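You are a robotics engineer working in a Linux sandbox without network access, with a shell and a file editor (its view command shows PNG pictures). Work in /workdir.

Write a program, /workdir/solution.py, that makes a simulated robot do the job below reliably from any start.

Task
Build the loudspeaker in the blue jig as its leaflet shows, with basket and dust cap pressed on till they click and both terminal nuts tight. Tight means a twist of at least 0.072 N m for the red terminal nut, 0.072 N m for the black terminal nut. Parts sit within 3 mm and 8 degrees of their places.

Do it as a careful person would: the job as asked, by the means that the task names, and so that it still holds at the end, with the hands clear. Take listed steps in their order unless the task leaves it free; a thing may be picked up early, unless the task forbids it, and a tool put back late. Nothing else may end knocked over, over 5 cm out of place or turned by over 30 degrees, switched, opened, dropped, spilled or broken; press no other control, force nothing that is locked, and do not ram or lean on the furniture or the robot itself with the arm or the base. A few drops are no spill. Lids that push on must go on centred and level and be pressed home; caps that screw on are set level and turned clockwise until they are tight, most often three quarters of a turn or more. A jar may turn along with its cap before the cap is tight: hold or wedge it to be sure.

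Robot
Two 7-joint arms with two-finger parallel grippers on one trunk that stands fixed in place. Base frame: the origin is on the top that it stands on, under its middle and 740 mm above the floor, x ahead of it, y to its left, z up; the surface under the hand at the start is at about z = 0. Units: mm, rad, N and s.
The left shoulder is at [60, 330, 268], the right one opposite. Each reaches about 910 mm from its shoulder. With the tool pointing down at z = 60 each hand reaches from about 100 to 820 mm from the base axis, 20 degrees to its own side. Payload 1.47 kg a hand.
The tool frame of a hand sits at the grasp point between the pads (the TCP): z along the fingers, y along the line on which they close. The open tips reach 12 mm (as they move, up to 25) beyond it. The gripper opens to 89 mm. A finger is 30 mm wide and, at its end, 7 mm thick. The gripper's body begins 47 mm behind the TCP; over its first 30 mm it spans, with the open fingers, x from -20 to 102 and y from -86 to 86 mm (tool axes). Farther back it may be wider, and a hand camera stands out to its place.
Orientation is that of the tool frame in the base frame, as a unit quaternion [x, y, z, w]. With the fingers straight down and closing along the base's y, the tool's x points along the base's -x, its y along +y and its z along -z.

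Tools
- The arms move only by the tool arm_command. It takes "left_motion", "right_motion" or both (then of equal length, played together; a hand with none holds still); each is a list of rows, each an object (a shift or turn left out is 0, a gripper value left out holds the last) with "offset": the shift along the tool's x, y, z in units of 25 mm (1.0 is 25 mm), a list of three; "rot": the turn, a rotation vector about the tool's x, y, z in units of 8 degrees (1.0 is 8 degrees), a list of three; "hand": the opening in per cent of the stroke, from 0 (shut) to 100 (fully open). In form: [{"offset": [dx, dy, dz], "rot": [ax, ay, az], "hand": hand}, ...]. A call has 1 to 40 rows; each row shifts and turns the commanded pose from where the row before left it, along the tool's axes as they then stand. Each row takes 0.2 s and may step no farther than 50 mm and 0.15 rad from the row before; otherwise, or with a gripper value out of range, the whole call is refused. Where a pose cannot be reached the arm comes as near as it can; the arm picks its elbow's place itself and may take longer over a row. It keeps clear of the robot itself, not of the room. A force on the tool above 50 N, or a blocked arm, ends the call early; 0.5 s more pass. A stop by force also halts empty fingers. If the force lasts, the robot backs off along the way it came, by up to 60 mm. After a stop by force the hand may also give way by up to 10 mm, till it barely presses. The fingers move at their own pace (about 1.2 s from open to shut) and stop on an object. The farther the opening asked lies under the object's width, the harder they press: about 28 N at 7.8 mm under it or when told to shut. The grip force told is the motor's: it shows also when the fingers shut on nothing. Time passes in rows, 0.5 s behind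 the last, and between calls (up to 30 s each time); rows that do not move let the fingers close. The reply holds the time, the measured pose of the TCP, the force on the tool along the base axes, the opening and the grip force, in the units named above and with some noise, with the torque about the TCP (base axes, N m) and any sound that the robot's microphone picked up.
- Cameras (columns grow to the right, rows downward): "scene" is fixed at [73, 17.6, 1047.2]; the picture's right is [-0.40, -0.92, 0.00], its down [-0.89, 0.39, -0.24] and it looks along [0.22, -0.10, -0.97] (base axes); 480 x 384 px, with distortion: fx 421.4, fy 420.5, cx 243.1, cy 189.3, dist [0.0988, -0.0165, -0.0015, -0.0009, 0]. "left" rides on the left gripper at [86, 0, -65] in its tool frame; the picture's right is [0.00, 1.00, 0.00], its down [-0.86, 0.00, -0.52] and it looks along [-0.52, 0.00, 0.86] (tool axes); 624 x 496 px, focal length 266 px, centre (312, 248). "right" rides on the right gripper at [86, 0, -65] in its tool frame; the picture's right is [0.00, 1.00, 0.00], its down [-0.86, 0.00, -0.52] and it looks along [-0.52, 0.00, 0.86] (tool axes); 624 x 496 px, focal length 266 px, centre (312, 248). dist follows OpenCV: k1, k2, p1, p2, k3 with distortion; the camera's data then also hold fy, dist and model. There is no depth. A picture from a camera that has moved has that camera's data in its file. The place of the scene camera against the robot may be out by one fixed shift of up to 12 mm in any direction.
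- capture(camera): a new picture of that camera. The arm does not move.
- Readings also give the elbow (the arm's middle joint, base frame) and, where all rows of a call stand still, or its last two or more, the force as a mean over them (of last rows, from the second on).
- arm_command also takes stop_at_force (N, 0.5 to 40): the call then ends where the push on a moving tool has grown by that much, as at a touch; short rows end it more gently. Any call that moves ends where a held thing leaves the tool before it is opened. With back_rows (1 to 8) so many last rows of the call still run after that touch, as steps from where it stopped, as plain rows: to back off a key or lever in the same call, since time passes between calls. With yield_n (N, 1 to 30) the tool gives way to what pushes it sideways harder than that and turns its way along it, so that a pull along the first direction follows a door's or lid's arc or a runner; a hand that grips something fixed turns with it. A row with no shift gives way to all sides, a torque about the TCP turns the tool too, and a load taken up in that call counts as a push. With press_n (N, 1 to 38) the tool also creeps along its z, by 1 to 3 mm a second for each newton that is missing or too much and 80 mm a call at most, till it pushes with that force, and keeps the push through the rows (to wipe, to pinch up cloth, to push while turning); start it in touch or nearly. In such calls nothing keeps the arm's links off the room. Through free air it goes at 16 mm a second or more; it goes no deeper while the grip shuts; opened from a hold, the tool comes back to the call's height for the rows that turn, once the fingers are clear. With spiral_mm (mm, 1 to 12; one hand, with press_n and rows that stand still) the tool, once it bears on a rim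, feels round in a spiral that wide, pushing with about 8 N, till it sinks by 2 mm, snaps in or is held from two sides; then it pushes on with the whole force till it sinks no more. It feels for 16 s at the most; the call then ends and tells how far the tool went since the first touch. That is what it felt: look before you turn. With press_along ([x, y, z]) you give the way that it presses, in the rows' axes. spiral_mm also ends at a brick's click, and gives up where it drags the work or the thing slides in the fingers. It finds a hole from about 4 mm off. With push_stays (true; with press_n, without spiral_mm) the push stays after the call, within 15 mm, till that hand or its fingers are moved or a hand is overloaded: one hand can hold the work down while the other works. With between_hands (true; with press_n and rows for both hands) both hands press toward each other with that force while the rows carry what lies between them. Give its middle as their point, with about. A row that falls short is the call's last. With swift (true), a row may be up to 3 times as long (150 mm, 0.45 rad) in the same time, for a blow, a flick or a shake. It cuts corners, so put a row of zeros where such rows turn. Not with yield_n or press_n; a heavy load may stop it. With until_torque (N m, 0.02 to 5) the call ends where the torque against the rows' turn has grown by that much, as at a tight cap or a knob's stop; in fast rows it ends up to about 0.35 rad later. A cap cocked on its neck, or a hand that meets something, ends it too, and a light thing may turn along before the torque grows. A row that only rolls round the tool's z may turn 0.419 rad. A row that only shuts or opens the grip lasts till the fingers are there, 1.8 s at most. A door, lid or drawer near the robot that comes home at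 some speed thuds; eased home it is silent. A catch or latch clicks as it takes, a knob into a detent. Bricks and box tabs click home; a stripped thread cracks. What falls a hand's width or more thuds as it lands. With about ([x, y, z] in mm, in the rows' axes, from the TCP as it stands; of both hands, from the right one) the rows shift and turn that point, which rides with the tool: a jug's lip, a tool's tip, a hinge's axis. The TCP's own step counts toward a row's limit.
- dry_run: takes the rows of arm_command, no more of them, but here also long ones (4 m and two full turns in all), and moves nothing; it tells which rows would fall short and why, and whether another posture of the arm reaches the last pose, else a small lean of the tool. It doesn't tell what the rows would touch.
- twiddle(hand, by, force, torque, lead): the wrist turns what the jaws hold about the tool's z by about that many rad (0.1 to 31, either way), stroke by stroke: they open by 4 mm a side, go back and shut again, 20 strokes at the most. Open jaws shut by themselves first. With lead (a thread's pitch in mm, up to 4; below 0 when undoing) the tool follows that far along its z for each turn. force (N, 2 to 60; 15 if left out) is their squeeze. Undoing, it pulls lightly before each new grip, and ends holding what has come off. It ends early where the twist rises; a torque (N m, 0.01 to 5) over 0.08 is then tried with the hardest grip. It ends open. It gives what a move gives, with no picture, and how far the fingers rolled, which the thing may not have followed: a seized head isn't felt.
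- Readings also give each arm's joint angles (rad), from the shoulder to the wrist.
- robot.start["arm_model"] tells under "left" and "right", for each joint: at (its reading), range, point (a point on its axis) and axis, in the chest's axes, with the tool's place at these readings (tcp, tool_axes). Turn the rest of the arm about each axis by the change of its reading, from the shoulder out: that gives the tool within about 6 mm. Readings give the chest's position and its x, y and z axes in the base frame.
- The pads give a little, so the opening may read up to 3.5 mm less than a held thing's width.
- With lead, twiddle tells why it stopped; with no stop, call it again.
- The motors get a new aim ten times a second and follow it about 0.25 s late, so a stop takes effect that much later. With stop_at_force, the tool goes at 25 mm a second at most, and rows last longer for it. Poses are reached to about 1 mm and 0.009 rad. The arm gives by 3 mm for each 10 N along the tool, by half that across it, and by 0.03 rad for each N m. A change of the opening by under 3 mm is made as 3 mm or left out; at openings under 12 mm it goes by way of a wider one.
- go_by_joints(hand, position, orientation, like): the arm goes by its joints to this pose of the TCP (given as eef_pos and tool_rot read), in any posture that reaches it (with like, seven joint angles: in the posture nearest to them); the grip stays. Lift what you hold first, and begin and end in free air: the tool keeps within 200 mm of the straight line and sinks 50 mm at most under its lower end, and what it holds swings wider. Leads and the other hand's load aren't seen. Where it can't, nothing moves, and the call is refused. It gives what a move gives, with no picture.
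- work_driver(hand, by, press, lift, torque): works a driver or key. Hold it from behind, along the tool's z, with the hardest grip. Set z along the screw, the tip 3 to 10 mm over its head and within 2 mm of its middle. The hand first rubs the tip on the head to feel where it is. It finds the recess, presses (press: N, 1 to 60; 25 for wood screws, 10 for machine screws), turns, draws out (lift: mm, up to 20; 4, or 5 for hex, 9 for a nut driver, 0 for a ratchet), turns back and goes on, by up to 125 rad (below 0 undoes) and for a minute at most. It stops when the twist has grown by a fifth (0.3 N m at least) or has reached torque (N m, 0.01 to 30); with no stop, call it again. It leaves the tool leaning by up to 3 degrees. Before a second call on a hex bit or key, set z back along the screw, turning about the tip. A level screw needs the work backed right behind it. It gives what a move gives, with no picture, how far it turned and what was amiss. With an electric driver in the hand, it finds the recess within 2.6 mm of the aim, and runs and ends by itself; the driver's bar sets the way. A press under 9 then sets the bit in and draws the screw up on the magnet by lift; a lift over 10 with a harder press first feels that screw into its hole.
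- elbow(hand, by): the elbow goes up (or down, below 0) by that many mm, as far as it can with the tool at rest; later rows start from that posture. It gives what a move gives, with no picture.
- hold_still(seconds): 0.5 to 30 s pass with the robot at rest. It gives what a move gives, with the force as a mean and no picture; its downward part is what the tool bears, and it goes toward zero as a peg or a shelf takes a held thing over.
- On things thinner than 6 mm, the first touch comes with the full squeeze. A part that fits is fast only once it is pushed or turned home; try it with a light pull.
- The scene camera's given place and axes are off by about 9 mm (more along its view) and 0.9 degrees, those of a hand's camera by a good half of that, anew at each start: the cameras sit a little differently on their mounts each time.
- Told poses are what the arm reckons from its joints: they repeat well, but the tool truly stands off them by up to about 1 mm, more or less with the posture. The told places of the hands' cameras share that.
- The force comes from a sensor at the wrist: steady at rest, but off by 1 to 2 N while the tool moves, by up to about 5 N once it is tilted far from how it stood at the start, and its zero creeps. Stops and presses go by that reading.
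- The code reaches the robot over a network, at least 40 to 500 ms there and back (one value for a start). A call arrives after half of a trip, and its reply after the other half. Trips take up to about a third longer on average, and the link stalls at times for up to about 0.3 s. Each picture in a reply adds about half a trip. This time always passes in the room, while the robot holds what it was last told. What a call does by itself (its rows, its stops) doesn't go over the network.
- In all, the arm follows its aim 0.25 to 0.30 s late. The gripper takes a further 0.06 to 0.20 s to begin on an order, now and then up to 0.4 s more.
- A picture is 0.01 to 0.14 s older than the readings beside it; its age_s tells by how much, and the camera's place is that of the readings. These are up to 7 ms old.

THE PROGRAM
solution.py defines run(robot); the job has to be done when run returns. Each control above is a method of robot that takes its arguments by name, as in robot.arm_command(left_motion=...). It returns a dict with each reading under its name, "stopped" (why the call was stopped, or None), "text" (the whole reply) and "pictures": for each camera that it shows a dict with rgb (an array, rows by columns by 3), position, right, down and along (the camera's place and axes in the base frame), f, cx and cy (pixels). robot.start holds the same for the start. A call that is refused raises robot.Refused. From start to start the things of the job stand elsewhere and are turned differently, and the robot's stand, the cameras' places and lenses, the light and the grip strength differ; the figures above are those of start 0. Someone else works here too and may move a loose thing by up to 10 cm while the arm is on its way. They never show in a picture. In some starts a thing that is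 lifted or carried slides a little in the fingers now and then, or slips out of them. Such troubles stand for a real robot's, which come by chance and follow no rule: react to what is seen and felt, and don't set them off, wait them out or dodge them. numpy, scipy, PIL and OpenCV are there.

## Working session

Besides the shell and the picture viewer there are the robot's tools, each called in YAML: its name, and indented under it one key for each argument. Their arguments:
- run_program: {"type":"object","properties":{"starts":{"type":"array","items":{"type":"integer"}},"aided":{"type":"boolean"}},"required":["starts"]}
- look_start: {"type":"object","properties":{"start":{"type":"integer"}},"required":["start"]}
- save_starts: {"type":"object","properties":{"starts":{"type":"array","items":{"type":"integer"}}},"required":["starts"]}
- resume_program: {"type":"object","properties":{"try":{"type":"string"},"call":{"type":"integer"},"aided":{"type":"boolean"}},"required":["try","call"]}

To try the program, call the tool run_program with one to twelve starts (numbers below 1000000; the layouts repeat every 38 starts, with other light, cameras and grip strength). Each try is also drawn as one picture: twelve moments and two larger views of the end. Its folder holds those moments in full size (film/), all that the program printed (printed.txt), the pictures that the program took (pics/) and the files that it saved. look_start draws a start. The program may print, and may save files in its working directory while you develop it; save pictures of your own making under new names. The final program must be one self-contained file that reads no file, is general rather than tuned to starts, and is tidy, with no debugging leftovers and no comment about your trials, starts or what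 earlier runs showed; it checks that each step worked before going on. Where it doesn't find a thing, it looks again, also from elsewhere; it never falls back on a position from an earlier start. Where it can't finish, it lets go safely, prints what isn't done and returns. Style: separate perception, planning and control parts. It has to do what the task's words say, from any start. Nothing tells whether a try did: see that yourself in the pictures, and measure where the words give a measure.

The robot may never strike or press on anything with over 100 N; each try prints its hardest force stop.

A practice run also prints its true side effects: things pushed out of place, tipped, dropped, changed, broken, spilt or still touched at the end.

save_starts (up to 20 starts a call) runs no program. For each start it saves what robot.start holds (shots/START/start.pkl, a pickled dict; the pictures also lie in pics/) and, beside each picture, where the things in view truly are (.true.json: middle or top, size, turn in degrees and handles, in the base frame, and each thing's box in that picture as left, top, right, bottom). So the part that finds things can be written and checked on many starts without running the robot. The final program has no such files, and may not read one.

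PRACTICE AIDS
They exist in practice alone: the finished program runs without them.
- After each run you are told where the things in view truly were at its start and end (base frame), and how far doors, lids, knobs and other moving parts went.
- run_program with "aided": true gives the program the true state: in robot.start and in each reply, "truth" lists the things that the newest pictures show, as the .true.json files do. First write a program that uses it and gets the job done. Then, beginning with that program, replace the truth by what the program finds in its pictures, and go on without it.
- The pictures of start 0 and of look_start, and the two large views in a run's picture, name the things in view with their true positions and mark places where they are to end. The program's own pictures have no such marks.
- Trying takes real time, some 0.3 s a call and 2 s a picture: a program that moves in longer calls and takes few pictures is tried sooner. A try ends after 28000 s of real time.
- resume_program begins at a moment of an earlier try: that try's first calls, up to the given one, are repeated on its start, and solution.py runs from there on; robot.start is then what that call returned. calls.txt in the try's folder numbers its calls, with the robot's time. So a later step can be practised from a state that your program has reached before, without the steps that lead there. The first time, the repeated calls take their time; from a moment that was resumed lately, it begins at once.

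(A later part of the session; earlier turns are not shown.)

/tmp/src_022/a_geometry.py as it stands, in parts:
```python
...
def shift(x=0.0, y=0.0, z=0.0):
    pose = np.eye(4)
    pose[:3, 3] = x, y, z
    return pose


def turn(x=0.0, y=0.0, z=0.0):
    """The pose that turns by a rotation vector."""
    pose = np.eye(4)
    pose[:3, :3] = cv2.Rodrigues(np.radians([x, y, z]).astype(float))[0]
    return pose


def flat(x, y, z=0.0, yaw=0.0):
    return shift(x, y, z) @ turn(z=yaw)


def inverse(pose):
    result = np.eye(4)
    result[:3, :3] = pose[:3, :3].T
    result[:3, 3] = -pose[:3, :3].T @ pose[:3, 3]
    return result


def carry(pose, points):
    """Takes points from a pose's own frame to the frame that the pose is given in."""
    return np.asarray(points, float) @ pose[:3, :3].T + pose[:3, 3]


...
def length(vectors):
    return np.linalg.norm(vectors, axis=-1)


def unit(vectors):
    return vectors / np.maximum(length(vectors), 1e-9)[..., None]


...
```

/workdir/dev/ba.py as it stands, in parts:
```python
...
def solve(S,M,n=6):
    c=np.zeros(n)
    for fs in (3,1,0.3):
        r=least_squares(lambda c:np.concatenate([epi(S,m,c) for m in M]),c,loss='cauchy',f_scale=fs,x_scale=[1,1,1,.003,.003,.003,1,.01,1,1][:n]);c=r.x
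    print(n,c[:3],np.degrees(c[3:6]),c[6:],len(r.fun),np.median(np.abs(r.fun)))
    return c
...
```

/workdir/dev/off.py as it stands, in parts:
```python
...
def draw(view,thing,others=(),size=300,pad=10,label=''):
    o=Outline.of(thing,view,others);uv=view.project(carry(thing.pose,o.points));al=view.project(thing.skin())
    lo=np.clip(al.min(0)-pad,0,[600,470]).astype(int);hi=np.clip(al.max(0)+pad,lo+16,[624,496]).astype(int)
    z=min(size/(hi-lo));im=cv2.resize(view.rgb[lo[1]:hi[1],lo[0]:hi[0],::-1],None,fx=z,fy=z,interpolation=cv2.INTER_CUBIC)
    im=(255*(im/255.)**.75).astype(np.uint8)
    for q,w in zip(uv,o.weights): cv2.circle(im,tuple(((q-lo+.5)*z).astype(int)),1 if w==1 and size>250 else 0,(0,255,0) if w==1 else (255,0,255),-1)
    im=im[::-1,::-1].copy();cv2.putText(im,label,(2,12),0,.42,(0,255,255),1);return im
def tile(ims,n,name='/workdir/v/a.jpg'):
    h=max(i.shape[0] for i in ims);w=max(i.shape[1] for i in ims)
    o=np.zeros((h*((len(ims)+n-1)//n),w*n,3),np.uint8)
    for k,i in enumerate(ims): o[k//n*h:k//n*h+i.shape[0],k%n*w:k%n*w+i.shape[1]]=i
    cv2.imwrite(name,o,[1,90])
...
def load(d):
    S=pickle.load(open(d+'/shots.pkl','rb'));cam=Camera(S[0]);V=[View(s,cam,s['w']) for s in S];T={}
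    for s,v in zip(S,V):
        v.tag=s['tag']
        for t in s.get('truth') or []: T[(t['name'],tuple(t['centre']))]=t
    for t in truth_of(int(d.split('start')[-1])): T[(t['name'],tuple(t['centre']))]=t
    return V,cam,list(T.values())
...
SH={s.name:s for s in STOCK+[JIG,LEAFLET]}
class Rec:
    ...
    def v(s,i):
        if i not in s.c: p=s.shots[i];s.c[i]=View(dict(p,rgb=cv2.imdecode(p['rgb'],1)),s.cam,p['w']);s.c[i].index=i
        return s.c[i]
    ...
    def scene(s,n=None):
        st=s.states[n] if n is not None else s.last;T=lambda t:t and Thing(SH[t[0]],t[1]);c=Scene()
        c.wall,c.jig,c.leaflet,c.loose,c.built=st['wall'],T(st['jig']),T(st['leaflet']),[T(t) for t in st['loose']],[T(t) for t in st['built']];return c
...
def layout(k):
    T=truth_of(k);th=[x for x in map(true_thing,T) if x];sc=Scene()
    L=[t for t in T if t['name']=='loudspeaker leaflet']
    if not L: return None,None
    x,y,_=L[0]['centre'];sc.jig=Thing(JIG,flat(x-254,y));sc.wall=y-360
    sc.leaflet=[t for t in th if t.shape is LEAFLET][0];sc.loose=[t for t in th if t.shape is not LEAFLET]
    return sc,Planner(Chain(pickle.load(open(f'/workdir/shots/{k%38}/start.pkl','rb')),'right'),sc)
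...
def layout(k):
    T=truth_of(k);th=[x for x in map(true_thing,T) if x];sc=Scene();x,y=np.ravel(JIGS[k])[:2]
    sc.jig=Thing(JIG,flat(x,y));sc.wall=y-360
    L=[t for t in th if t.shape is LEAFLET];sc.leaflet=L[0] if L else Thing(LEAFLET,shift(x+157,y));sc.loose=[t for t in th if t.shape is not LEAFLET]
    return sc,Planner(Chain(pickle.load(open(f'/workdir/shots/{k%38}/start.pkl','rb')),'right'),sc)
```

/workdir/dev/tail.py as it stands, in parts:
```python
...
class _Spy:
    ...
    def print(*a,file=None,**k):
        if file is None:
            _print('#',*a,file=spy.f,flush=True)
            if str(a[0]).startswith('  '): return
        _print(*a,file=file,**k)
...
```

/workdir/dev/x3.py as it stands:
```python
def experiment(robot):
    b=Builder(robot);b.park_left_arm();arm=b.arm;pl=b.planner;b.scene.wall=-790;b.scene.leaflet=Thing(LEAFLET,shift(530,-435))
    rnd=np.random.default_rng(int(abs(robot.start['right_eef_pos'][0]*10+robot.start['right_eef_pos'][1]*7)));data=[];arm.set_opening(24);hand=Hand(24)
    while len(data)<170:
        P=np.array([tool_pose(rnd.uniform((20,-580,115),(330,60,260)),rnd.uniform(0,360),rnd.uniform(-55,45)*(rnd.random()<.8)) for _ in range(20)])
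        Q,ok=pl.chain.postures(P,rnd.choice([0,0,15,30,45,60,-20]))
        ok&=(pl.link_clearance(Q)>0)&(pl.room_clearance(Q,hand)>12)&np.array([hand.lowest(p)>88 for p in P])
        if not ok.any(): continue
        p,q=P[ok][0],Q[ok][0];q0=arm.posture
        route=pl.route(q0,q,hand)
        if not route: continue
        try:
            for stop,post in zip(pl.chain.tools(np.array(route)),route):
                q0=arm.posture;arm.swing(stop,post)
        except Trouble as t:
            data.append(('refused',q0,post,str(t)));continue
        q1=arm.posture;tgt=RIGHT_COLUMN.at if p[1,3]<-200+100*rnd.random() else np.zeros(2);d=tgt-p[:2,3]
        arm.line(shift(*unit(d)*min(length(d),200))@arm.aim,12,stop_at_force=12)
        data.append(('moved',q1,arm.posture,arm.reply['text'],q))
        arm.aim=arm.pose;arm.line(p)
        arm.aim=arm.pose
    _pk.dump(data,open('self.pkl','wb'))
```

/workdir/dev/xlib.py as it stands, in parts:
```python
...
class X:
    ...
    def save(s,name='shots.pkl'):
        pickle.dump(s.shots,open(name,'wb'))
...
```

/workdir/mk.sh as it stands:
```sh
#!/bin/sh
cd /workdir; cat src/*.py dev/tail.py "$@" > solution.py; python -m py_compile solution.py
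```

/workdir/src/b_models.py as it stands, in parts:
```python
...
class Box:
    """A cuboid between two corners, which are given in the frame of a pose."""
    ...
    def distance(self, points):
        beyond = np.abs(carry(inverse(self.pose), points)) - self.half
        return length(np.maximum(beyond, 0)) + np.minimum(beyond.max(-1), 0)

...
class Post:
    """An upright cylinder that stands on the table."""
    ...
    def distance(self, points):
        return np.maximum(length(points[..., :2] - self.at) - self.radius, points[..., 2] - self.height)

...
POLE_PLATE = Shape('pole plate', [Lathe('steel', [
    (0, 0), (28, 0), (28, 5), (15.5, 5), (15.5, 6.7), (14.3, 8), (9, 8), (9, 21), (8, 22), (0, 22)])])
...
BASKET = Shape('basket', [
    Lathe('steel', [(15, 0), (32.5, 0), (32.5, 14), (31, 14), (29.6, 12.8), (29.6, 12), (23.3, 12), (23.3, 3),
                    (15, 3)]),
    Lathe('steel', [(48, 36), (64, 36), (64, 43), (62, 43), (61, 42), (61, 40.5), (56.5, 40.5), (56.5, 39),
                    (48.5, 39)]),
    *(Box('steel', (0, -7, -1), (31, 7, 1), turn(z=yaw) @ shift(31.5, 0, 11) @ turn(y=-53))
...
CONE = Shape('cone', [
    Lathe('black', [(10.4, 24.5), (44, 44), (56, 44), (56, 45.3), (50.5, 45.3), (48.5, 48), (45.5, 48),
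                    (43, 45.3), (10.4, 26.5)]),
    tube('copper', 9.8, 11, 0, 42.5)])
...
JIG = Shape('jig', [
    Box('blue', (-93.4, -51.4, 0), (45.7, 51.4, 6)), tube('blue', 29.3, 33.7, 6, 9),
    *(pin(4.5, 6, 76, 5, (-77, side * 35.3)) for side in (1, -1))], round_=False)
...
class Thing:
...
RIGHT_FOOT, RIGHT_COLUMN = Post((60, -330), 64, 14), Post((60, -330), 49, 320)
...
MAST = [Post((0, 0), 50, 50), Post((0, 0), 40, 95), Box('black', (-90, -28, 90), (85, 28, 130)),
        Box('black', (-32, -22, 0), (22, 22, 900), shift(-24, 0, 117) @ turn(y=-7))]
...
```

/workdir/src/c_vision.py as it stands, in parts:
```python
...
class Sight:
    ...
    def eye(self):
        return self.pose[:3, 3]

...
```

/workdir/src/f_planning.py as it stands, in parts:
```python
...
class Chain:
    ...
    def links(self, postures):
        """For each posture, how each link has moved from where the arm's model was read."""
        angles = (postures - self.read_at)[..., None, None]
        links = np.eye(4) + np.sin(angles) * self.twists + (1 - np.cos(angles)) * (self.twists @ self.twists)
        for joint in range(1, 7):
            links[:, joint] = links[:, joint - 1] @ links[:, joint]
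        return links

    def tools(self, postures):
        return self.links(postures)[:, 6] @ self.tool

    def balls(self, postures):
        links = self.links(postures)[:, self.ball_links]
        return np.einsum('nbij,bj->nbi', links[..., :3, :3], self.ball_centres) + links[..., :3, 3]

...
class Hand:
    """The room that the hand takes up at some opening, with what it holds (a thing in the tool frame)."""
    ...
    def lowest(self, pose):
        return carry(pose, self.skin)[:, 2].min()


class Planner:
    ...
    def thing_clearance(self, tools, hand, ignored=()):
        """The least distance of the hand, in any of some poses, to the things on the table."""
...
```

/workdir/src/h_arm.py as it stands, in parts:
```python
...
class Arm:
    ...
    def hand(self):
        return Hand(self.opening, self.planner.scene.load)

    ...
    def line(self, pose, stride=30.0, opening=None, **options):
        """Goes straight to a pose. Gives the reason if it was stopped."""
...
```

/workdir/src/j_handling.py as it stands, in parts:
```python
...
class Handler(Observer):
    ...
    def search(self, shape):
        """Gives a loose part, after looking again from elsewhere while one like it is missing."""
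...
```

```bash
cd /workdir && cat > dev/selfd.py <<'E'
exec(open('/workdir/dev/off.py').read())
sc,pl=layout(19);ch=pl.chain
D=[d for f in sorted(glob.glob('runs/026*/self.pkl')) for d in pickle.load(open(f,'rb'))]
B=np.array([d[2] for d in D if d[0]=='moved' and 'would meet' in d[3]]+[[-0.243,-0.487,1.295,2.866,0.89,0.616,3.03],[-1.375,-0.209,1.306,2.873,-0.099,1.152,2.84],[-0.202,-0.475,-0.044,3.075,-0.312,1.105,-0.251],[-0.236,-0.478,-0.002,3.081,-0.293,1.096,2.876]])
F=np.array([d[1] for d in D]+[d[2] for d in D if d[0]=='moved' and 'would meet' not in d[3]])
R=[d for d in D if d[0]=='refused']
E
cat > /tmp/b.py <<'E'
exec(open('/workdir/dev/selfd.py').read())
print(len(B),len(F),len(R),Counter(re.sub(r'[0-9.]+','',m) for d in D if d[0]=='moved' for m in set(re.findall(r'\(row \d+: ([^;]*)|$',d[3])[:1])),sum('stopped' in d[3] for d in D))
def desc(q):
    b=ch.balls(q[None])[0];r=ch.ball_radii
    D=length(b[:,None]-b)-r-r[:,None];D[ch.ball_links[:,None]-ch.ball_links<3]=999;i=np.unravel_index(D.argmin(),D.shape)
    c=RIGHT_COLUMN.distance(b[8:])-r[8:];M=np.array([x.distance(b)-r for x in MAST]);sk=carry(ch.tools(q[None])[0],Hand(24).skin)
    return f'{q} p {i[0]} {i[1]} {D.min():.0f} c {c.argmin()+8} {c.min():.0f} m {M.min(1).argmin()} {M.min(0).argmin()} {M.min():.0f} h {RIGHT_COLUMN.distance(sk).min():.0f} {min(x.distance(sk).min() for x in MAST):.0f} {(length(sk[:,None]-b[1:5])-r[1:5]).min():.0f}'
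for q in B[::7]: print(desc(q))
for d in R[::2]: print('R',desc(d[2]),d[3][-40:-15])
for d in D:
    if 'stopped' in d[3]: print('S',desc(d[2]),re.search('right_contact_force.*',d[3])[0][20:])
E
python /tmp/b.py | sed -E 's/ +/ /g' | head -90
```

```text
255 423 6 Counter({"the arm would meet the robot's body": 251, '': 76, 'joint , at its end ( is at the shoulder)': 6, 'joint at its end ( is at the shoulder)': 1}) 0
[ 0.01 -1.83 -0.53 3.16 -0.62 1.82 1.55] p 14 0 28 c 14 13 m 0 2 152 h 9 323 64
[-1.13 -0.58 0.41 2.87 0.13 1.48 2.94] p 11 3 71 c 12 49 m 3 6 139 h 14 333 15
[-1.54 -1.08 0.87 2.94 0.44 1.54 2.34] p 11 2 28 c 12 38 m 3 7 70 h 7 340 19
[ 0. -1.13 1.04 2.21 0.87 1.97 3.01] p 11 3 146 c 8 138 m 3 14 -0 h 211 -14 125
[-1.01 -0.88 0.34 2.74 -0.04 1.81 -0.52] p 11 3 98 c 14 90 m 3 6 67 h 18 335 15
[-1.58 -1.66 0.67 3.05 0.68 1.73 -2.03] p 12 1 21 c 12 19 m 3 7 9 h 37 352 -5
[ 1.46 -0.55 0.23 2.51 0.07 1.21 2.15] p 11 4 139 c 13 139 m 3 15 1 h 195 -13 180
[-1.34 -1.35 -0.05 2.95 0.16 1.66 -2.08] p 16 0 79 c 16 45 m 3 7 -6 h 12 344 15
[ 0.87 -0.74 0.73 2.56 0.47 1.11 0.24] p 11 3 103 c 12 113 m 3 15 2 h 211 -15 159
[-0.62 -1.42 -0.26 2.79 -0.26 1.76 -0.92] p 11 4 103 c 16 71 m 3 6 106 h 19 350 60
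[-0.31 -1.6 -0.38 3.16 -0.37 1.58 0.71] p 14 0 28 c 13 13 m 1 3 143 h 22 331 56
[ 2.06 -0.75 -0.28 2.72 -0.47 1.01 1.06] p 11 4 113 c 14 90 m 3 15 16 h 173 -4 211
[ 0.46 -1.04 0.28 2.7 0.15 1.92 -0.19] p 11 3 108 c 16 81 m 0 1 160 h 18 169 6
[-1.38 -1.04 0.6 3.01 0.66 1.68 0.18] p 12 1 34 c 13 15 m 3 7 51 h 20 309 0
[-1.55 -0.99 0.62 2.75 0.21 1.85 -0.55] p 11 3 78 c 14 83 m 3 7 71 h 18 336 -17
[ 1.44 -0.6 0.49 2.84 -0.85 0.89 1.98] p 11 3 71 c 12 84 m 3 16 1 h 175 -10 148
[-2.04 -1.07 0.86 2.71 0.27 1.8 -0.85] p 11 3 70 c 13 83 m 3 7 167 h 34 367 -14
[ 1.37 -0.2 0.16 2.38 0.24 1.32 0.44] p 11 4 156 c 11 136 m 3 16 49 h 219 -12 207
[-0.68 -1.61 0.19 3.08 0.24 1.67 1.64] p 12 0 43 c 16 26 m 3 6 69 h 10 297 4
[-1.25 -1.41 0.2 2.91 0.2 1.63 -0.79] p 11 3 78 c 16 45 m 3 6 -18 h 31 350 13
[ 0.71 -0.73 0.79 2.37 0.5 1.36 -2.64] p 11 3 131 c 13 145 m 3 15 3 h 224 -14 157
[-0.22 -1.44 0.19 3.13 -0.28 1.6 -1.25] p 14 0 37 c 14 21 m 1 2 149 h 17 306 41
[-0.69 -1.36 0.8 3.03 0.26 1.5 1.72] p 11 2 16 c 13 27 m 3 6 41 h 24 305 25
[-0.53 -1.52 0.01 3.04 0.01 1.62 1.55] p 16 0 58 c 16 32 m 3 6 117 h 12 313 23
[ 0.03 -1.19 -0.11 3.1 -0.5 1.64 -0.74] p 14 0 44 c 14 12 m 1 2 159 h 18 316 71
[-1.33 -0.81 -0.2 2.77 0.24 1.85 0.52] p 11 4 106 c 14 75 m 3 7 84 h 10 339 17
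[ 1.62 -0.58 0.08 2.89 0.06 0.83 -1.82] p 11 4 87 c 12 48 m 3 15 20 h 152 1 148
[ 0.24 -0.64 -0.02 2.68 0.12 1.86 0.17] p 11 4 117 c 12 105 m 0 1 160 h 17 215 35
[-1.45 -0.76 0.1 2.71 -0.08 1.83 2.9 ] p 11 4 112 c 14 89 m 3 7 97 h 8 339 37
[-0.92 -1.63 -0.03 3.13 -0.17 1.53 -2.25] p 14 0 37 c 11 28 m 3 6 10 h 20 317 11
[-0.78 -0.81 -0.59 2.68 0.16 1.9 -2.41] p 11 4 119 c 12 87 m 3 6 136 h 15 331 29
[-1.16 -1.01 0.48 2.75 0.3 1.91 -0.21] p 16 1 80 c 14 90 m 3 6 37 h 16 302 -7
[ 0.39 -1.04 1.18 2.69 0.98 1.27 -0.71] p 12 2 45 c 12 84 m 3 14 15 h 193 -12 117
[-0.7 -0.65 0.34 2.61 -0.01 1.97 2.85] p 11 3 118 c 13 115 m 3 6 134 h 9 304 12
[ 0.67 -0.43 1.02 2.56 0.24 0.96 2.08] p 11 3 88 c 11 110 m 3 15 -19 h 219 -19 161
[-0.42 -1.86 -0.17 3.16 -0.52 1.75 1.26] p 14 0 26 c 11 12 m 0 3 133 h 5 339 58
[-1.38 -0.21 1.31 2.87 -0.1 1.15 2.84] p 11 2 20 c 10 72 m 3 6 223 h 28 313 49
R [-1.32 -0.92 1.09 2.99 -0.09 0.73 1.67] p 11 2 4 c 12 44 m 3 6 63 h 141 423 93 ed: it found no way there
R [-2.49 -1.3 1.12 2.43 0.32 2.04 1.96] p 11 3 107 c 9 135 m 0 4 206 h 68 397 -2 ed: it found no way there
R [-1.58 -1.27 1.13 2.98 0.42 1.01 1.24] p 11 2 4 c 12 22 m 3 7 71 h 119 429 65 ed: it found no way there
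```

```bash
cd /workdir && python - <<'E'
s=open('dev/x3.py').read()
s=s.replace("rnd.uniform((20,-580,115),(330,60,260))","rnd.uniform((0,-540,70),(300,20,170))").replace("hand.lowest(p)>88 for p in P","hand.lowest(p)>40 and pl.thing_clearance([p],hand)>20 for p in P")
s=s.replace("    rnd=","    b.scene.jig=Thing(JIG,shift(385,-435));b.scene.loose=[Thing(BASKET,flat(384,-100,0,179)),Thing(POLE_PLATE,shift(253,-250)),Thing(CONE,shift(328,-693,10))]\n    rnd=")
s=s.replace("[0,0,15,30,45,60,-20]","[0,0,15,30,45,45,60,60,-20]")
s=s.replace("        arm.line(shift(*unit(d)*min(length(d),200))@arm.aim,12,stop_at_force=12)","        arm.line(shift(*unit(d)*min(length(d),200),-rnd.random()*(hand.lowest(p)-32))@arm.aim,12,stop_at_force=12)")
s=s.replace("        if not route: continue","        if not route or min(hand.lowest(t) for a,c in zip([q0]+route,route) for t in pl.chain.tools(np.linspace(a,c,12)))<30: continue")
s=s.replace("*7)))","*7))+int(robot.start['pictures']['right']['rgb'].sum()%1000))")
open('dev/x3.py','w').write(s)
E
./mk.sh dev/x3.py
```

```text
(no output)
```

run_program:
  starts: [10,48]
  aided: true

```text
start 10: the program ran to its end; ended at 2010 s after 775 calls; force stops 0; side effects: none; picture: runs/027_start10/film.png
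truly, at the start (base frame, mm): pole plate middle [253.0, -250.0, 11.0], turned 116.0 degrees; copper ring middle [286.0, -344.0, 3.0], turned -87.0 degrees; ring magnet middle [353.0, -280.0, 6.0], turned 99.0 degrees; top plate middle [146.0, -222.0, 6.0], turned 33.0 degrees; red terminal collar middle [434.0, -266.0, 4.0], turned 34.0 degrees; black terminal collar middle [345.0, -773.0, 4.0], turned 97.0 degrees; yellow spider middle [445.0, -587.0, 4.0], turned -148.0 degrees; speaker cone middle [328.0, -693.0, 33.0], turned 118.0 degrees; gasket segment middle [134.0, -456.0, 5.0], turned -26.0 degrees; gasket segment middle [114.0, -678.0, 5.0], turned -161.0 degrees; gasket segment middle [323.0, -688.0, 5.0], turned -92.0 degrees; gasket segment middle [538.0, -755.0, 5.0], turned 168.0 degrees; speaker basket middle [397.0, -100.0, 29.0], turned 89.0 degrees; red terminal nut middle [104.0, -547.0, 6.0], turned -134.0 degrees; black terminal nut middle [238.0, -397.0, 6.0], turned 103.0 degrees; dust cap middle [501.0, -458.0, 7.0], turned -101.0 degrees
truly, at the end (base frame, mm): pole plate middle [253.0, -250.0, 11.0], turned 116.0 degrees; copper ring middle [286.0, -344.0, 3.0], turned -87.0 degrees; ring magnet middle [353.0, -280.0, 6.0], turned 99.0 degrees; top plate middle [146.0, -222.0, 6.0], turned 33.0 degrees; red terminal collar middle [434.0, -266.0, 4.0], turned 34.0 degrees; yellow spider middle [445.0, -587.0, 4.0], turned -148.0 degrees; speaker cone middle [328.0, -693.0, 33.0], turned 118.0 degrees; gasket segment middle [323.0, -688.0, 5.0], turned -92.0 degrees; gasket segment middle [538.0, -755.0, 5.0], turned 168.0 degrees; speaker basket middle [397.0, -100.0, 29.0], turned 89.0 degrees; black terminal nut middle [238.0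, -397.0, 6.0], turned 103.0 degrees; dust cap middle [501.0, -458.0, 7.0], turned -101.0 degrees; orange washer middle [250.0, 5.0, 3.0], turned -90.0 degrees; orange washer middle [250.0, 50.0, 3.0], turned -90.0 degrees; orange washer middle [290.0, 5.0, 3.0], turned -90.0 degrees; orange washer middle [290.0, 50.0, 3.0], turned -90.0 degrees
cpu 30

start 48: the program ran to its end; ended at 1948 s after 721 calls; force stops 0; side effects: none; picture: runs/027_start48/film.png
truly, at the start (base frame, mm): pole plate middle [253.0, -250.0, 11.0], turned 116.0 degrees; copper ring middle [286.0, -344.0, 3.0], turned -87.0 degrees; ring magnet middle [353.0, -280.0, 6.0], turned 99.0 degrees; top plate middle [146.0, -222.0, 6.0], turned 33.0 degrees; red terminal collar middle [434.0, -266.0, 4.0], turned 34.0 degrees; black terminal collar middle [345.0, -773.0, 4.0], turned 97.0 degrees; yellow spider middle [445.0, -587.0, 4.0], turned -148.0 degrees; speaker cone middle [328.0, -693.0, 33.0], turned 118.0 degrees; gasket segment middle [134.0, -456.0, 5.0], turned -26.0 degrees; gasket segment middle [114.0, -678.0, 5.0], turned -161.0 degrees; gasket segment middle [323.0, -688.0, 5.0], turned -92.0 degrees; gasket segment middle [538.0, -755.0, 5.0], turned 168.0 degrees; speaker basket middle [397.0, -100.0, 29.0], turned 89.0 degrees; red terminal nut middle [104.0, -547.0, 6.0], turned -134.0 degrees; black terminal nut middle [238.0, -397.0, 6.0], turned 103.0 degrees; dust cap middle [501.0, -458.0, 7.0], turned -101.0 degrees
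truly, at the end (base frame, mm): pole plate middle [253.0, -250.0, 11.0], turned 116.0 degrees; copper ring middle [286.0, -344.0, 3.0], turned -87.0 degrees; ring magnet middle [353.0, -280.0, 6.0], turned 99.0 degrees; top plate middle [146.0, -222.0, 6.0], turned 33.0 degrees; red terminal collar middle [434.0, -266.0, 4.0], turned 34.0 degrees; yellow spider middle [445.0, -587.0, 4.0], turned -148.0 degrees; speaker cone middle [328.0, -693.0, 33.0], turned 118.0 degrees; gasket segment middle [134.0, -456.0, 5.0], turned -26.0 degrees; gasket segment middle [114.0, -678.0, 5.0], turned -161.0 degrees; gasket segment middle [538.0, -755.0, 5.0], turned 168.0 degrees; speaker basket middle [397.0, -100.0, 29.0], turned 89.0 degrees; red terminal nut middle [104.0, -547.0, 6.0], turned -134.0 degrees; black terminal nut middle [238.0, -397.0, 6.0], turned 103.0 degrees; dust cap middle [501.0, -458.0, 7.0], turned -101.0 degrees; speaker baffle middle [360.0, 465.0, 26.0], turned -90.0 degrees; two-way speaker leaflet middle [639.0, 290.0, 133.0], turned -90.0 degrees
cpu 19
```

```bash
cd /workdir && sed -i "s#runs/026\*#runs/02[67]*#" dev/selfd.py && cat > dev/selffit.py <<'E'
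exec(open('/workdir/dev/selfd.py').read())
print(len(B),len(F),len(R),sum('stopped' in d[3] for d in D))
Z=ch.links(np.zeros((1,7)))[0];T0=ch.tools(np.zeros((1,7)))[0];print((shift(*-ch.shoulder)@T0).round(1))
HB=[(0,0,-150,42),(0,22,-110,38),(0,-22,-110,38),(0,28,-65,34),(0,-28,-65,34),(90,0,-75,22),(55,0,-105,22),(-42,0,-100,22),(0,25,-25,20),(0,-25,-25,20),(0,0,5,24)]
balls=np.vstack([ch.BALLS,[(6,*(carry(T0,h[:3])-ch.shoulder),h[3]) for h in HB]]);L=balls[:,0].astype(int);n=len(L)
def frames(Q): return (ch.links(Q)@np.array([inverse(z) for z in Z])@shift(*ch.shoulder))[:,L]
I,J=np.nonzero((L[:,None]-L>=3)|((L[:,None]==4)&(L==2)))
def gaps(x,Fr):
    b=balls[:,1:]+x[:4*n].reshape(n,4);e=x[4*n:];c=np.einsum('nbij,bj->nbi',Fr[...,:3,:3],b[:,:3])+Fr[...,:3,3];r=b[:,3]
    far=L>=2;cf,rf=c[:,far],r[far]
    bl=[Post((60,-330),49+e[1],268),Post((60,-330),64+e[2],14+e[3]),Post((0,0),50+e[4],50),Post((0,0),40+e[5],95),Box('',(-90,-28-e[6],90-e[12]),(85+e[7],28+e[6],130+e[8])),Box('',(-32,-22-e[9],0),(22+e[10],22+e[9],900),shift(-24,0,117)@turn(y=-7+e[11]/5))]
    return np.concatenate([length(c[:,I]-c[:,J])-r[I]-r[J]]+[k.distance(cf)-rf for k in bl],1)-e[0]
FB,FF,FR=frames(B),frames(F),frames(np.array([d[2] for d in R]))
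def fit(sel,sp,sr):
    sig=np.r_[np.c_[np.where(L[:,None]==6,10,sp)*np.ones((n,3)),np.full(n,sr)].ravel(),[10]*13];x=np.zeros(len(sig));x[4*n]=8
    for it in range(22):
        g=gaps(x,FF).min(1);Fr=np.concatenate([FB[sel],FF[g<0]]);G=gaps(x,Fr);k=G.argmin(1);ar=np.arange(len(k));res=G[ar,k]
        A=np.stack([(gaps(x+.05*np.eye(len(x))[i],Fr)[ar,k]-res)/.05 if sig[i]>.1 else 0*res for i in range(len(x))],1);w=1/(1+(res/(4+20*.7**it))**2)/4
        x-=.7*np.linalg.solve(A.T*w@A+np.diag(sig**-2.),A.T*w@res+x/sig**2)
    return x
k=np.arange(len(B))%4>0
for sp in (.01,8):
    x=fit(k,sp,7);g=gaps(x,FB).min(1);print(sp,'test',np.percentile(g[~k],[0,5,25,50,75,95,100]),'free',np.percentile(gaps(x,FF).min(1),[0,1,3]),g[-4:],'\nref',gaps(x,FR).min(1).round(),x[4*n:].round())
x=fit(k|True,8,7);np.save('dev/selfx.npy',x);G=gaps(x,FB);print(np.percentile(G.min(1),[0,5,25,50,75,95,100]),G.min(1)[-4:],x[4*n:].round())
print([tuple(int(v) for v in np.round(r)) for r in np.c_[L,balls[:,1:]+x[:4*n].reshape(n,4)]])
a=G.argmin(1);nf=(L>=2).sum();print(Counter((int(I[i]),int(J[i])) if i<len(I) else ('B%d'%((i-len(I))//nf),int((i-len(I))%nf+5)) for i in a))
E
time python dev/selffit.py
```

```text
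492 835 37 1
[[  -1.    -0.    -0.  -101.1]
 [   0.    -1.     0.     0. ]
 [  -0.     0.     1.   882.5]
 [   0.     0.     0.     1. ]]
0.01 test [-17.19  -7.27  -2.47   0.69   2.51   9.45  14.15] free [-18.34  -4.43  -0.78] [ 4.56  3.1  10.98  6.03] 
ref [-14.  -3.  -6.   2. -14.  -0.  39. -16.  25.  -4.  -6.   7.  -4. -18.  -7. -20.  -8.  -6.  -2. -20.  -4.  -6.  -7.  -9.  42.  -5.  -1.  -2.  -8.  -5.  -4.  -1.  -3.
 -10.  -8.  -9. -12.] [-10.  27.   0.   0.   1.  -3. -24. -14. -22.  -5.  21. -41. -18.]
8 test [-14.58  -8.17  -3.09  -0.32   2.49   6.72  13.28] free [-10.77  -4.31  -0.97] [5.18 1.41 9.7  4.14] 
ref [-12.  -7.  -2.   2.  -9.   5.  42. -14.  13.   2.   1.   9.  -8.   4.  -3. -19. -11. -11.  -1. -15.   4.  -1.  -2. -12.  33.  -9.  -4.  -3.   3.  -9.  -4.   6.  -5.
  -8.  -1.  -7.  -8.] [-10.  26.   0.   0.   1.  -2.  -3. -19. -27.  -5.  18. -32. -14.]
[-15.04  -6.63  -2.27  -0.07   1.69   5.67  17.74] [-0.57  6.39 10.26  5.08] [-12.  25.   0.   0.   3.  -3.  -8. -12. -26.  -4.  18. -31. -10.]
[(0, 9, -14, 7, 68), (1, -3, 64, 12, 81), (1, 1, 90, 51, 61), (1, 8, 62, 114, 58), (1, 0, 5, 160, 55), (2, 10, 0, 230, 52), (2, 66, 19, 297, 66), (3, 53, -69, 294, 61), (3, 25, -85, 345, 48), (3, -5, -75, 400, 50), (3, -25, -10, 440, 55), (4, -12, 0, 495, 51), (4, -19, -31, 558, 45), (4, -26, -49, 635, 51), (5, -32, -6, 643, 62), (5, -90, -6, 633, 50), (5, -101, 0, 700, 44), (6, -104, 19, 732, 35), (6, -97, -11, 776, 43), (6, -104, 18, 774, 37), (6, -103, -43, 829, 25), (6, -102, 50, 835, 19), (6, -190, -1, 800, 23), (6, -161, 1, 777, 21), (6, -67, 4, 784, 31), (6, -105, -26, 878, 20), (6, -99, 26, 867, 21), (6, -102, 3, 900, 26)]
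Counter({('B0', 27): 47, ('B0', 20): 34, ('B0', 21): 32, (14, 0): 31, (22, 1): 23, ('B4', 27): 21, ('B0', 22): 20, ('B5', 20): 19, (11, 3): 19, ('B5', 24): 14, ('B5', 27): 13, (24, 1): 12, (21, 0): 12, ('B0', 25): 12, ('B4', 26): 12, ('B5', 21): 11, ('B5', 14): 11, (21, 1): 10, ('B5', 25): 9, (20, 0): 9, ('B5', 22): 9, ('B2', 27): 9, ('B5', 15): 8, ('B0', 24): 8, (18, 0): 7, ('B0', 26): 6, (24, 0): 5, (14, 1): 5, ('B3', 27): 5, ('B4', 25): 5, (22, 0): 4, ('B5', 26): 4, (18, 1): 3, (12, 1): 3, (27, 1): 3, ('B5', 17): 3, ('B5', 6): 3, ('B5', 23): 3, (13, 0): 3, (26, 0): 2, (20, 1): 2, (22, 2): 2, ('B5', 7): 2, (25, 0): 2, ('B4', 21): 2, (11, 2): 2, (12, 2): 2, ('B5', 18): 1, (19, 1): 1, (19, 0): 1, (26, 1): 1, ('B5', 11): 1, ('B0', 18): 1, (12, 0): 1, ('B4', 20): 1, ('B3', 25): 1})
real	0m52.158s
user	0m58.301s
sys	0m0.492s
```

```bash
cd /workdir && cat > dev/selffit2.py <<'E'
exec(open('/workdir/dev/selfd.py').read())
for d in D:
    if 'stopped' in d[3]: print(d[2],re.findall('right_(?:eef_pos|contact_force|torque).*',d[3]),d[3][:150])
def mast(Q):
    b=ch.balls(Q);sk=np.array([carry(t,Hand(24).skin) for t in ch.tools(Q)])
    return np.minimum(np.min([(m.distance(b)-ch.ball_radii).min(1) for m in MAST],0)-10,np.min([m.distance(sk).min(1) for m in MAST],0)-4)
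m=mast(B);near=ch.tools(B)[:,1,3]>-170;print('mast',np.percentile(m[near],[0,25,50,75,90,95,100]))
B=B[~near&(m>-12)];RQ=np.array([d[2] for d in R])
Z=ch.links(np.zeros((1,7)))[0];T0=ch.tools(np.zeros((1,7)))[0]
HB=[(0,0,-150,42),(0,22,-105,38),(0,-22,-105,38),(0,40,-55,25),(0,-40,-55,25),(90,0,-80,22),(-35,0,-100,28),(0,22,-15,20),(0,-22,-15,20),(0,0,15,22)]
balls=np.vstack([[(0,0,0,-230,60),(0,0,0,-170,60),(0,0,0,-110,60),(0,0,0,-50,60)],ch.BALLS[[0,1,2,3,11,12,13,14,15]],[(6,*(carry(T0,h[:3])-ch.shoulder),h[3]) for h in HB]]);L=balls[:,0].astype(int);n=len(L)
def frames(Q): return (ch.links(Q)@np.array([inverse(z) for z in Z])@shift(*ch.shoulder))[:,L]
I,J=np.nonzero((L[:,None]>=4)&(L<2))
def gaps(x,Fr):
    b=balls[:,1:]+x[:4*n].reshape(n,4);e=x[4*n:];c=np.einsum('nbij,bj->nbi',Fr[...,:3,:3],b[:,:3])+Fr[...,:3,3];r=b[:,3]
    return np.concatenate([length(c[:,I]-c[:,J])-r[I]-r[J],Post((60,-330),55+e[0],268).distance(c[:,L>3])-r[L>3]],1)
FB,FF,FR=frames(B),frames(F),frames(RQ)
def fit(sel,sp,sr):
    sig=np.r_[np.c_[sp*np.ones((n,3)),np.full(n,sr)].ravel(),10];x=np.zeros(len(sig))
    for it in range(30):
        g=gaps(x,FF).min(1);Fr=np.concatenate([FB[sel],FF[g<0]]);G=gaps(x,Fr);k=G.argmin(1);ar=np.arange(len(k));res=G[ar,k]
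        A=np.stack([(gaps(x+.05*np.eye(len(x))[i],Fr)[ar,k]-res)/.05 for i in range(len(x))],1);w=1/(1+(res/(4+20*.7**it))**2)/4
        x-=.6*np.linalg.solve(A.T*w@A+np.diag(sig**-2.),A.T*w@res+x/sig**2)
    return x
k=np.arange(len(B))%4>0
x=fit(k,10,8);g=gaps(x,FB).min(1);print(len(B),'test',np.percentile(g[~k],[0,5,25,50,75,95,100]))
x=fit(k|True,10,8);G=gaps(x,FB);print(np.percentile(G.min(1),[0,5,25,50,75,95,100]),G.min(1)[-4:],x[4*n:].round(),'free',np.percentile(gaps(x,FF).min(1),[0,1,3]),'\nref',gaps(x,FR).min(1).round())
print([tuple(int(v) for v in np.round(r)) for r in np.c_[L,balls[:,1:]+x[:4*n].reshape(n,4)]])
print(Counter((int(I[i]),int(J[i])) if i<len(I) else ('P',int(i-len(I))+8) for i in G.argmin(1)))
for d,g in zip(R,gaps(x,FR).min(1)):
    if g>8: print(d[1],d[2],g.round(),gaps(x,frames(np.linspace(d[1],d[2],20))).min().round(),mast(np.linspace(d[1],d[2],20)).min().round())
for a,b in [([2.161,0.297,-0.747,2.258,-0.243,1.491,2.723],[1.39,0.14,0.0,2.26,-0.3,1.43,-0.3]),([-0.447,-1.138,0.0,2.389,-0.005,1.89,0.077],[-0.58,-1.59,-0.35,2.96,-0.36,1.76,-0.12]),([-0.552,-0.682,0.506,2.873,0.326,1.197,2.936],[-0.33,-0.53,0.0,2.88,0.38,0.83,-1.88])]:
    Q=np.linspace(a,b,9);print(gaps(x,frames(Q)).min(1).round(),mast(Q).round(),ch.tools(Q)[:,2,3].round())
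E
python dev/selffit2.py
```

```text
[ 2.41 -2.01 -0.94  3.16 -0.93  2.    1.99] ['right_eef_pos: [55.3, -196.8, 109.0]', 'right_contact_force: [0.0, -0.3, -0.3]', 'right_torque: [0.06, 0.02, -0.01]'] t: 1721.5
left_eef_pos: [470.0, 480.2, 399.8]
left_tool_rot: [0.985, 0.174, 0.0, 0.001]
left_contact_force: [-0.6, 0.2, 0.5]
left_torque: [-0.04, -0.1
mast [-45.76 -23.05 -20.16 -12.09  -8.08  -3.96 117.17]
312 test [-17.89  -6.25  -3.14  -0.64   1.73   7.11  10.23]
[-14.02  -4.39  -1.05   0.07   1.57   5.68  10.68] [ 6.19  0.99  2.75 -0.91] [3.] free [-4.82 -0.77  0.12] 
ref [ -9.  -4.  -4.   2. -10.  -0.  98. -15.  33.  -4.   0.   4.  -5.  -3.  -3. -15.  -7.  -7.   0. -17.   3.  -4.  -5.  -8.  48.  -5.   0.  -1.   6.  -5.  -2.   1.  -3.
  -6.  -4.  -5. -11.]
[(0, -6, -3, -228, 72), (0, -1, 1, -184, 67), (0, -1, 2, -109, 62), (0, 11, -3, -74, 52), (0, 8, -14, 5, 56), (1, -4, 59, 14, 71), (1, -1, 74, 44, 59), (1, 0, 65, 115, 52), (4, -18, -2, 512, 57), (4, -19, -33, 567, 43), (4, -25, -48, 634, 52), (5, -27, -2, 646, 57), (5, -101, 0, 640, 54), (6, -99, -6, 742, 45), (6, -102, -12, 788, 46), (6, -100, 19, 783, 40), (6, -102, -46, 829, 25), (6, -102, 50, 836, 21), (6, -193, 1, 802, 24), (6, -68, 2, 777, 35), (6, -102, -15, 899, 23), (6, -103, 22, 866, 25), (6, -100, 10, 899, 25)]
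Counter({(11, 4): 23, (18, 5): 22, (22, 1): 18, (16, 3): 15, (8, 6): 15, ('P', 18): 13, (17, 4): 13, (19, 5): 12, (16, 4): 12, (17, 3): 11, (20, 1): 10, (17, 5): 10, (17, 2): 9, (20, 2): 8, ('P', 16): 8, ('P', 22): 7, (19, 4): 7, ('P', 19): 7, (18, 4): 6, (18, 3): 6, (13, 4): 5, (22, 3): 5, ('P', 17): 5, (20, 3): 5, ('P', 20): 5, (14, 4): 5, (22, 2): 4, (11, 5): 4, (22, 0): 4, (16, 2): 3, (14, 5): 3, (20, 5): 3, ('P', 11): 3, (20, 0): 3, (21, 4): 2, (15, 5): 2, (15, 4): 2, (16, 5): 2, (22, 5): 2, (18, 6): 2, (9, 5): 2, (16, 1): 2, (22, 4): 1, ('P', 21): 1, (21, 5): 1, ('P', 10): 1, (21, 1): 1, (9, 4): 1, (17, 1): 1})
[-1.01 -0.85  0.65  2.37  0.51  1.36  2.26] [-0.63 -1.07  1.41  2.36  1.1   1.33  2.82] 98.0 98.0 7.0
[-0.06 -1.01  0.55  2.64  0.49  1.83 -0.12] [-0.73 -1.39  1.08  2.63  0.78  2.08 -0.59] 33.0 32.0 15.0
[ 0.12 -1.11  0.42  2.7   0.94  1.4  -1.35] [-0.64 -1.43  1.06  2.71  1.14  1.59 -0.96] 48.0 48.0 25.0
[168. 168. 169. 173. 179. 187. 185. 183. 179.] [18. 23. 18. 20. 23. 18. 21. 20. 24.] [116. 113. 110. 109. 109. 110. 112. 115. 119.]
[64. 45. 39. 30. 25. 24. 22.  9. -1.] [127. 125. 123. 121. 119. 118. 116. 115. 110.] [373. 354. 334. 313. 292. 269. 246. 224. 201.]
[38. 53. 57. 61. 65. 69. 73. 76. 77.] [124. 132. 141. 150. 156. 157. 157. 156. 154.] [118. 118. 119. 119. 120. 120. 120. 120. 119.]
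```

```bash
cd /workdir && for s in 2 7; do ./pr 022_start$s | grep -e '^load' -e '^---' -e slid | sed 's/^--- //' | cut -c1-100; done; cat > /tmp/b.py <<'E'
exec(open('/workdir/dev/off.py').read())
ims=[]
for d in ('025_start42','025_start51'):
    r=Rec(d);N=[n for n in r.notes if n[1]=='red nut']
    L=[n for n in N if n[0]=='locate'];sel=[L[0],L[-1]]+[n for n in N if n[0]=='load'][:1]
    for tag,name,pose,vs,m,o in sel: ims+=[draw(r.v(i),Thing(SH[name],pose),[],230,10,f'{i} {tag}') for i in vs]
tile(ims,5)
E
python /tmp/b.py
```

```text
pole plate 115.5 60
load 18.4 [-0.1 -0.1 0] 0.99 [-0.2 -0.1 0.2 0.1 0.1 0] 0.99
copper ring 154.4 84
load 26.0 [0.1 -0.1 0] 0.96 [-0.5 -0.1 0.7 0 -1.5 0] 0.98
ring magnet 193.8 108
load 58.0 [-0.3 0 0] 0.83 [-0.3 0 -0.1 0 -0.4 0] 0.91
load 58.0 [0.2 -0.1 0] 0.9 [-0.1 -0.1 0.5 0 -0.7 0] 0.95
top plate 265.5 154
load 54.1 [0 0 0 0 0 0.] 0.8 [-0.3 0 0.3 -0.1 -1.2 0] 0.9
basket 302.1 178
load 18.0 [-0.2 -0.1 0 0 0 -0.6] 0.34 [-4.2 -0.2 0 0.3 0.2 0.8] 0.83
the basket has slid in the fingers
load 18.0 [0 0 0] 0.81 [0 0 0 0 0.1 -0.1] 0.81
pole plate 120.8 61
load 18.2 [0.1 0 0] 0.98 [0 0 0.4 -0.1 0.3 0] 0.98
copper ring 159.2 87
load 25.9 [-0.6 0.1 0.2] 0.95 [-1.7 -0.1 1.4 -0.1 -1.6 0] 0.99
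load 25.6 [-0.1 0 0] 0.98 [-1 0 0.8 -0.1 -2.3 0] 0.98
ring magnet 233.2 130
load 57.9 [-0.3 0 0] 0.69 [-0.5 0 0.1 -0.1 -0.8 0] 0.81
top plate 272.5 154
load 53.8 [-1.1 0 0.5] 0.79 [-0.2 -0.1 -0.9 0.2 0 -0.1] 0.92
the top plate has slid in the fingers
load 53.8 [0 0 0 0 0 0.] 0.89 [0 0 0 0 0 0.] 0.9
load 52.8 [0 0 0] 0.67 [-0.5 0 0.5 -0.1 -2.2 0] 0.83
basket 344.2 201
load 17.9 [-0.2 0 0 0 0 -0.1] 0.92 [-0.3 -0.1 0.2 0 0 1.2] 0.89
black collar 410.7 247
load 14.7 [0 0 0 0 0 0.] 0.95 [-1.4 0 1.6 -0.1 0 0] 0.98
red collar 454.6 272
load 14.7 [-1 -0.1 0.3] 0.97 [-1.2 -0.1 0.5 0.2 -0.7 -0.1] 0.97
load 14.4 [0.2 0 0] 0.92 [0.3 0 -0.1 -0.1 0.5 0] 0.92
red nut 555.9 332
load 20.8 [0 -0.1 0] 0.91 [-1.8 -0.2 1.6 0.1 -2 0] 0.96
black nut 817.3 450
load 20.8 [-0.2 0 0] 0.94 [-1.3 -0.1 1 0.3 -1.1 0] 0.97
spider 1026.6 545
load 27.5 [0 0.2 0] 0.81 [-0.4 0.3 -0.1 0.3 -0.8 -0.1] 0.88
load 28.2 [-0.2 -0.2 0] 0.79 [-2.1 0 1.9 -0.3 -2.3 0] 0.78
cone 1097.5 591
load 21.8 [0.1 0.1 0] 0.93 [-0.2 0 0 0.2 -0.2 0] 0.91
dust cap 1136.6 615
load 29.1 [0.2 0 0] 0.83 [1 0 -0.9 0.2 -1.2 0] 0.92
gasket segment 1193.0 652
load 9.6 [0 0 0 0 0 0.] 0.0 [0 0 0 0 0 0.] 0.0
load 9.6 [0.3 -0.5 0 0 0 -1.1] 0.94 [0.4 -0.3 -0.5 0.3 0.5 -0.7] 0.95
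gasket segment 1272.0 698
load 9.6 [-0.3 -0.1 0 0 0 -0.4] 0.85 [0.7 -0.2 -1.3 0.4 0.3 -0.7] 0.93
gasket segment 1311.4 722
```

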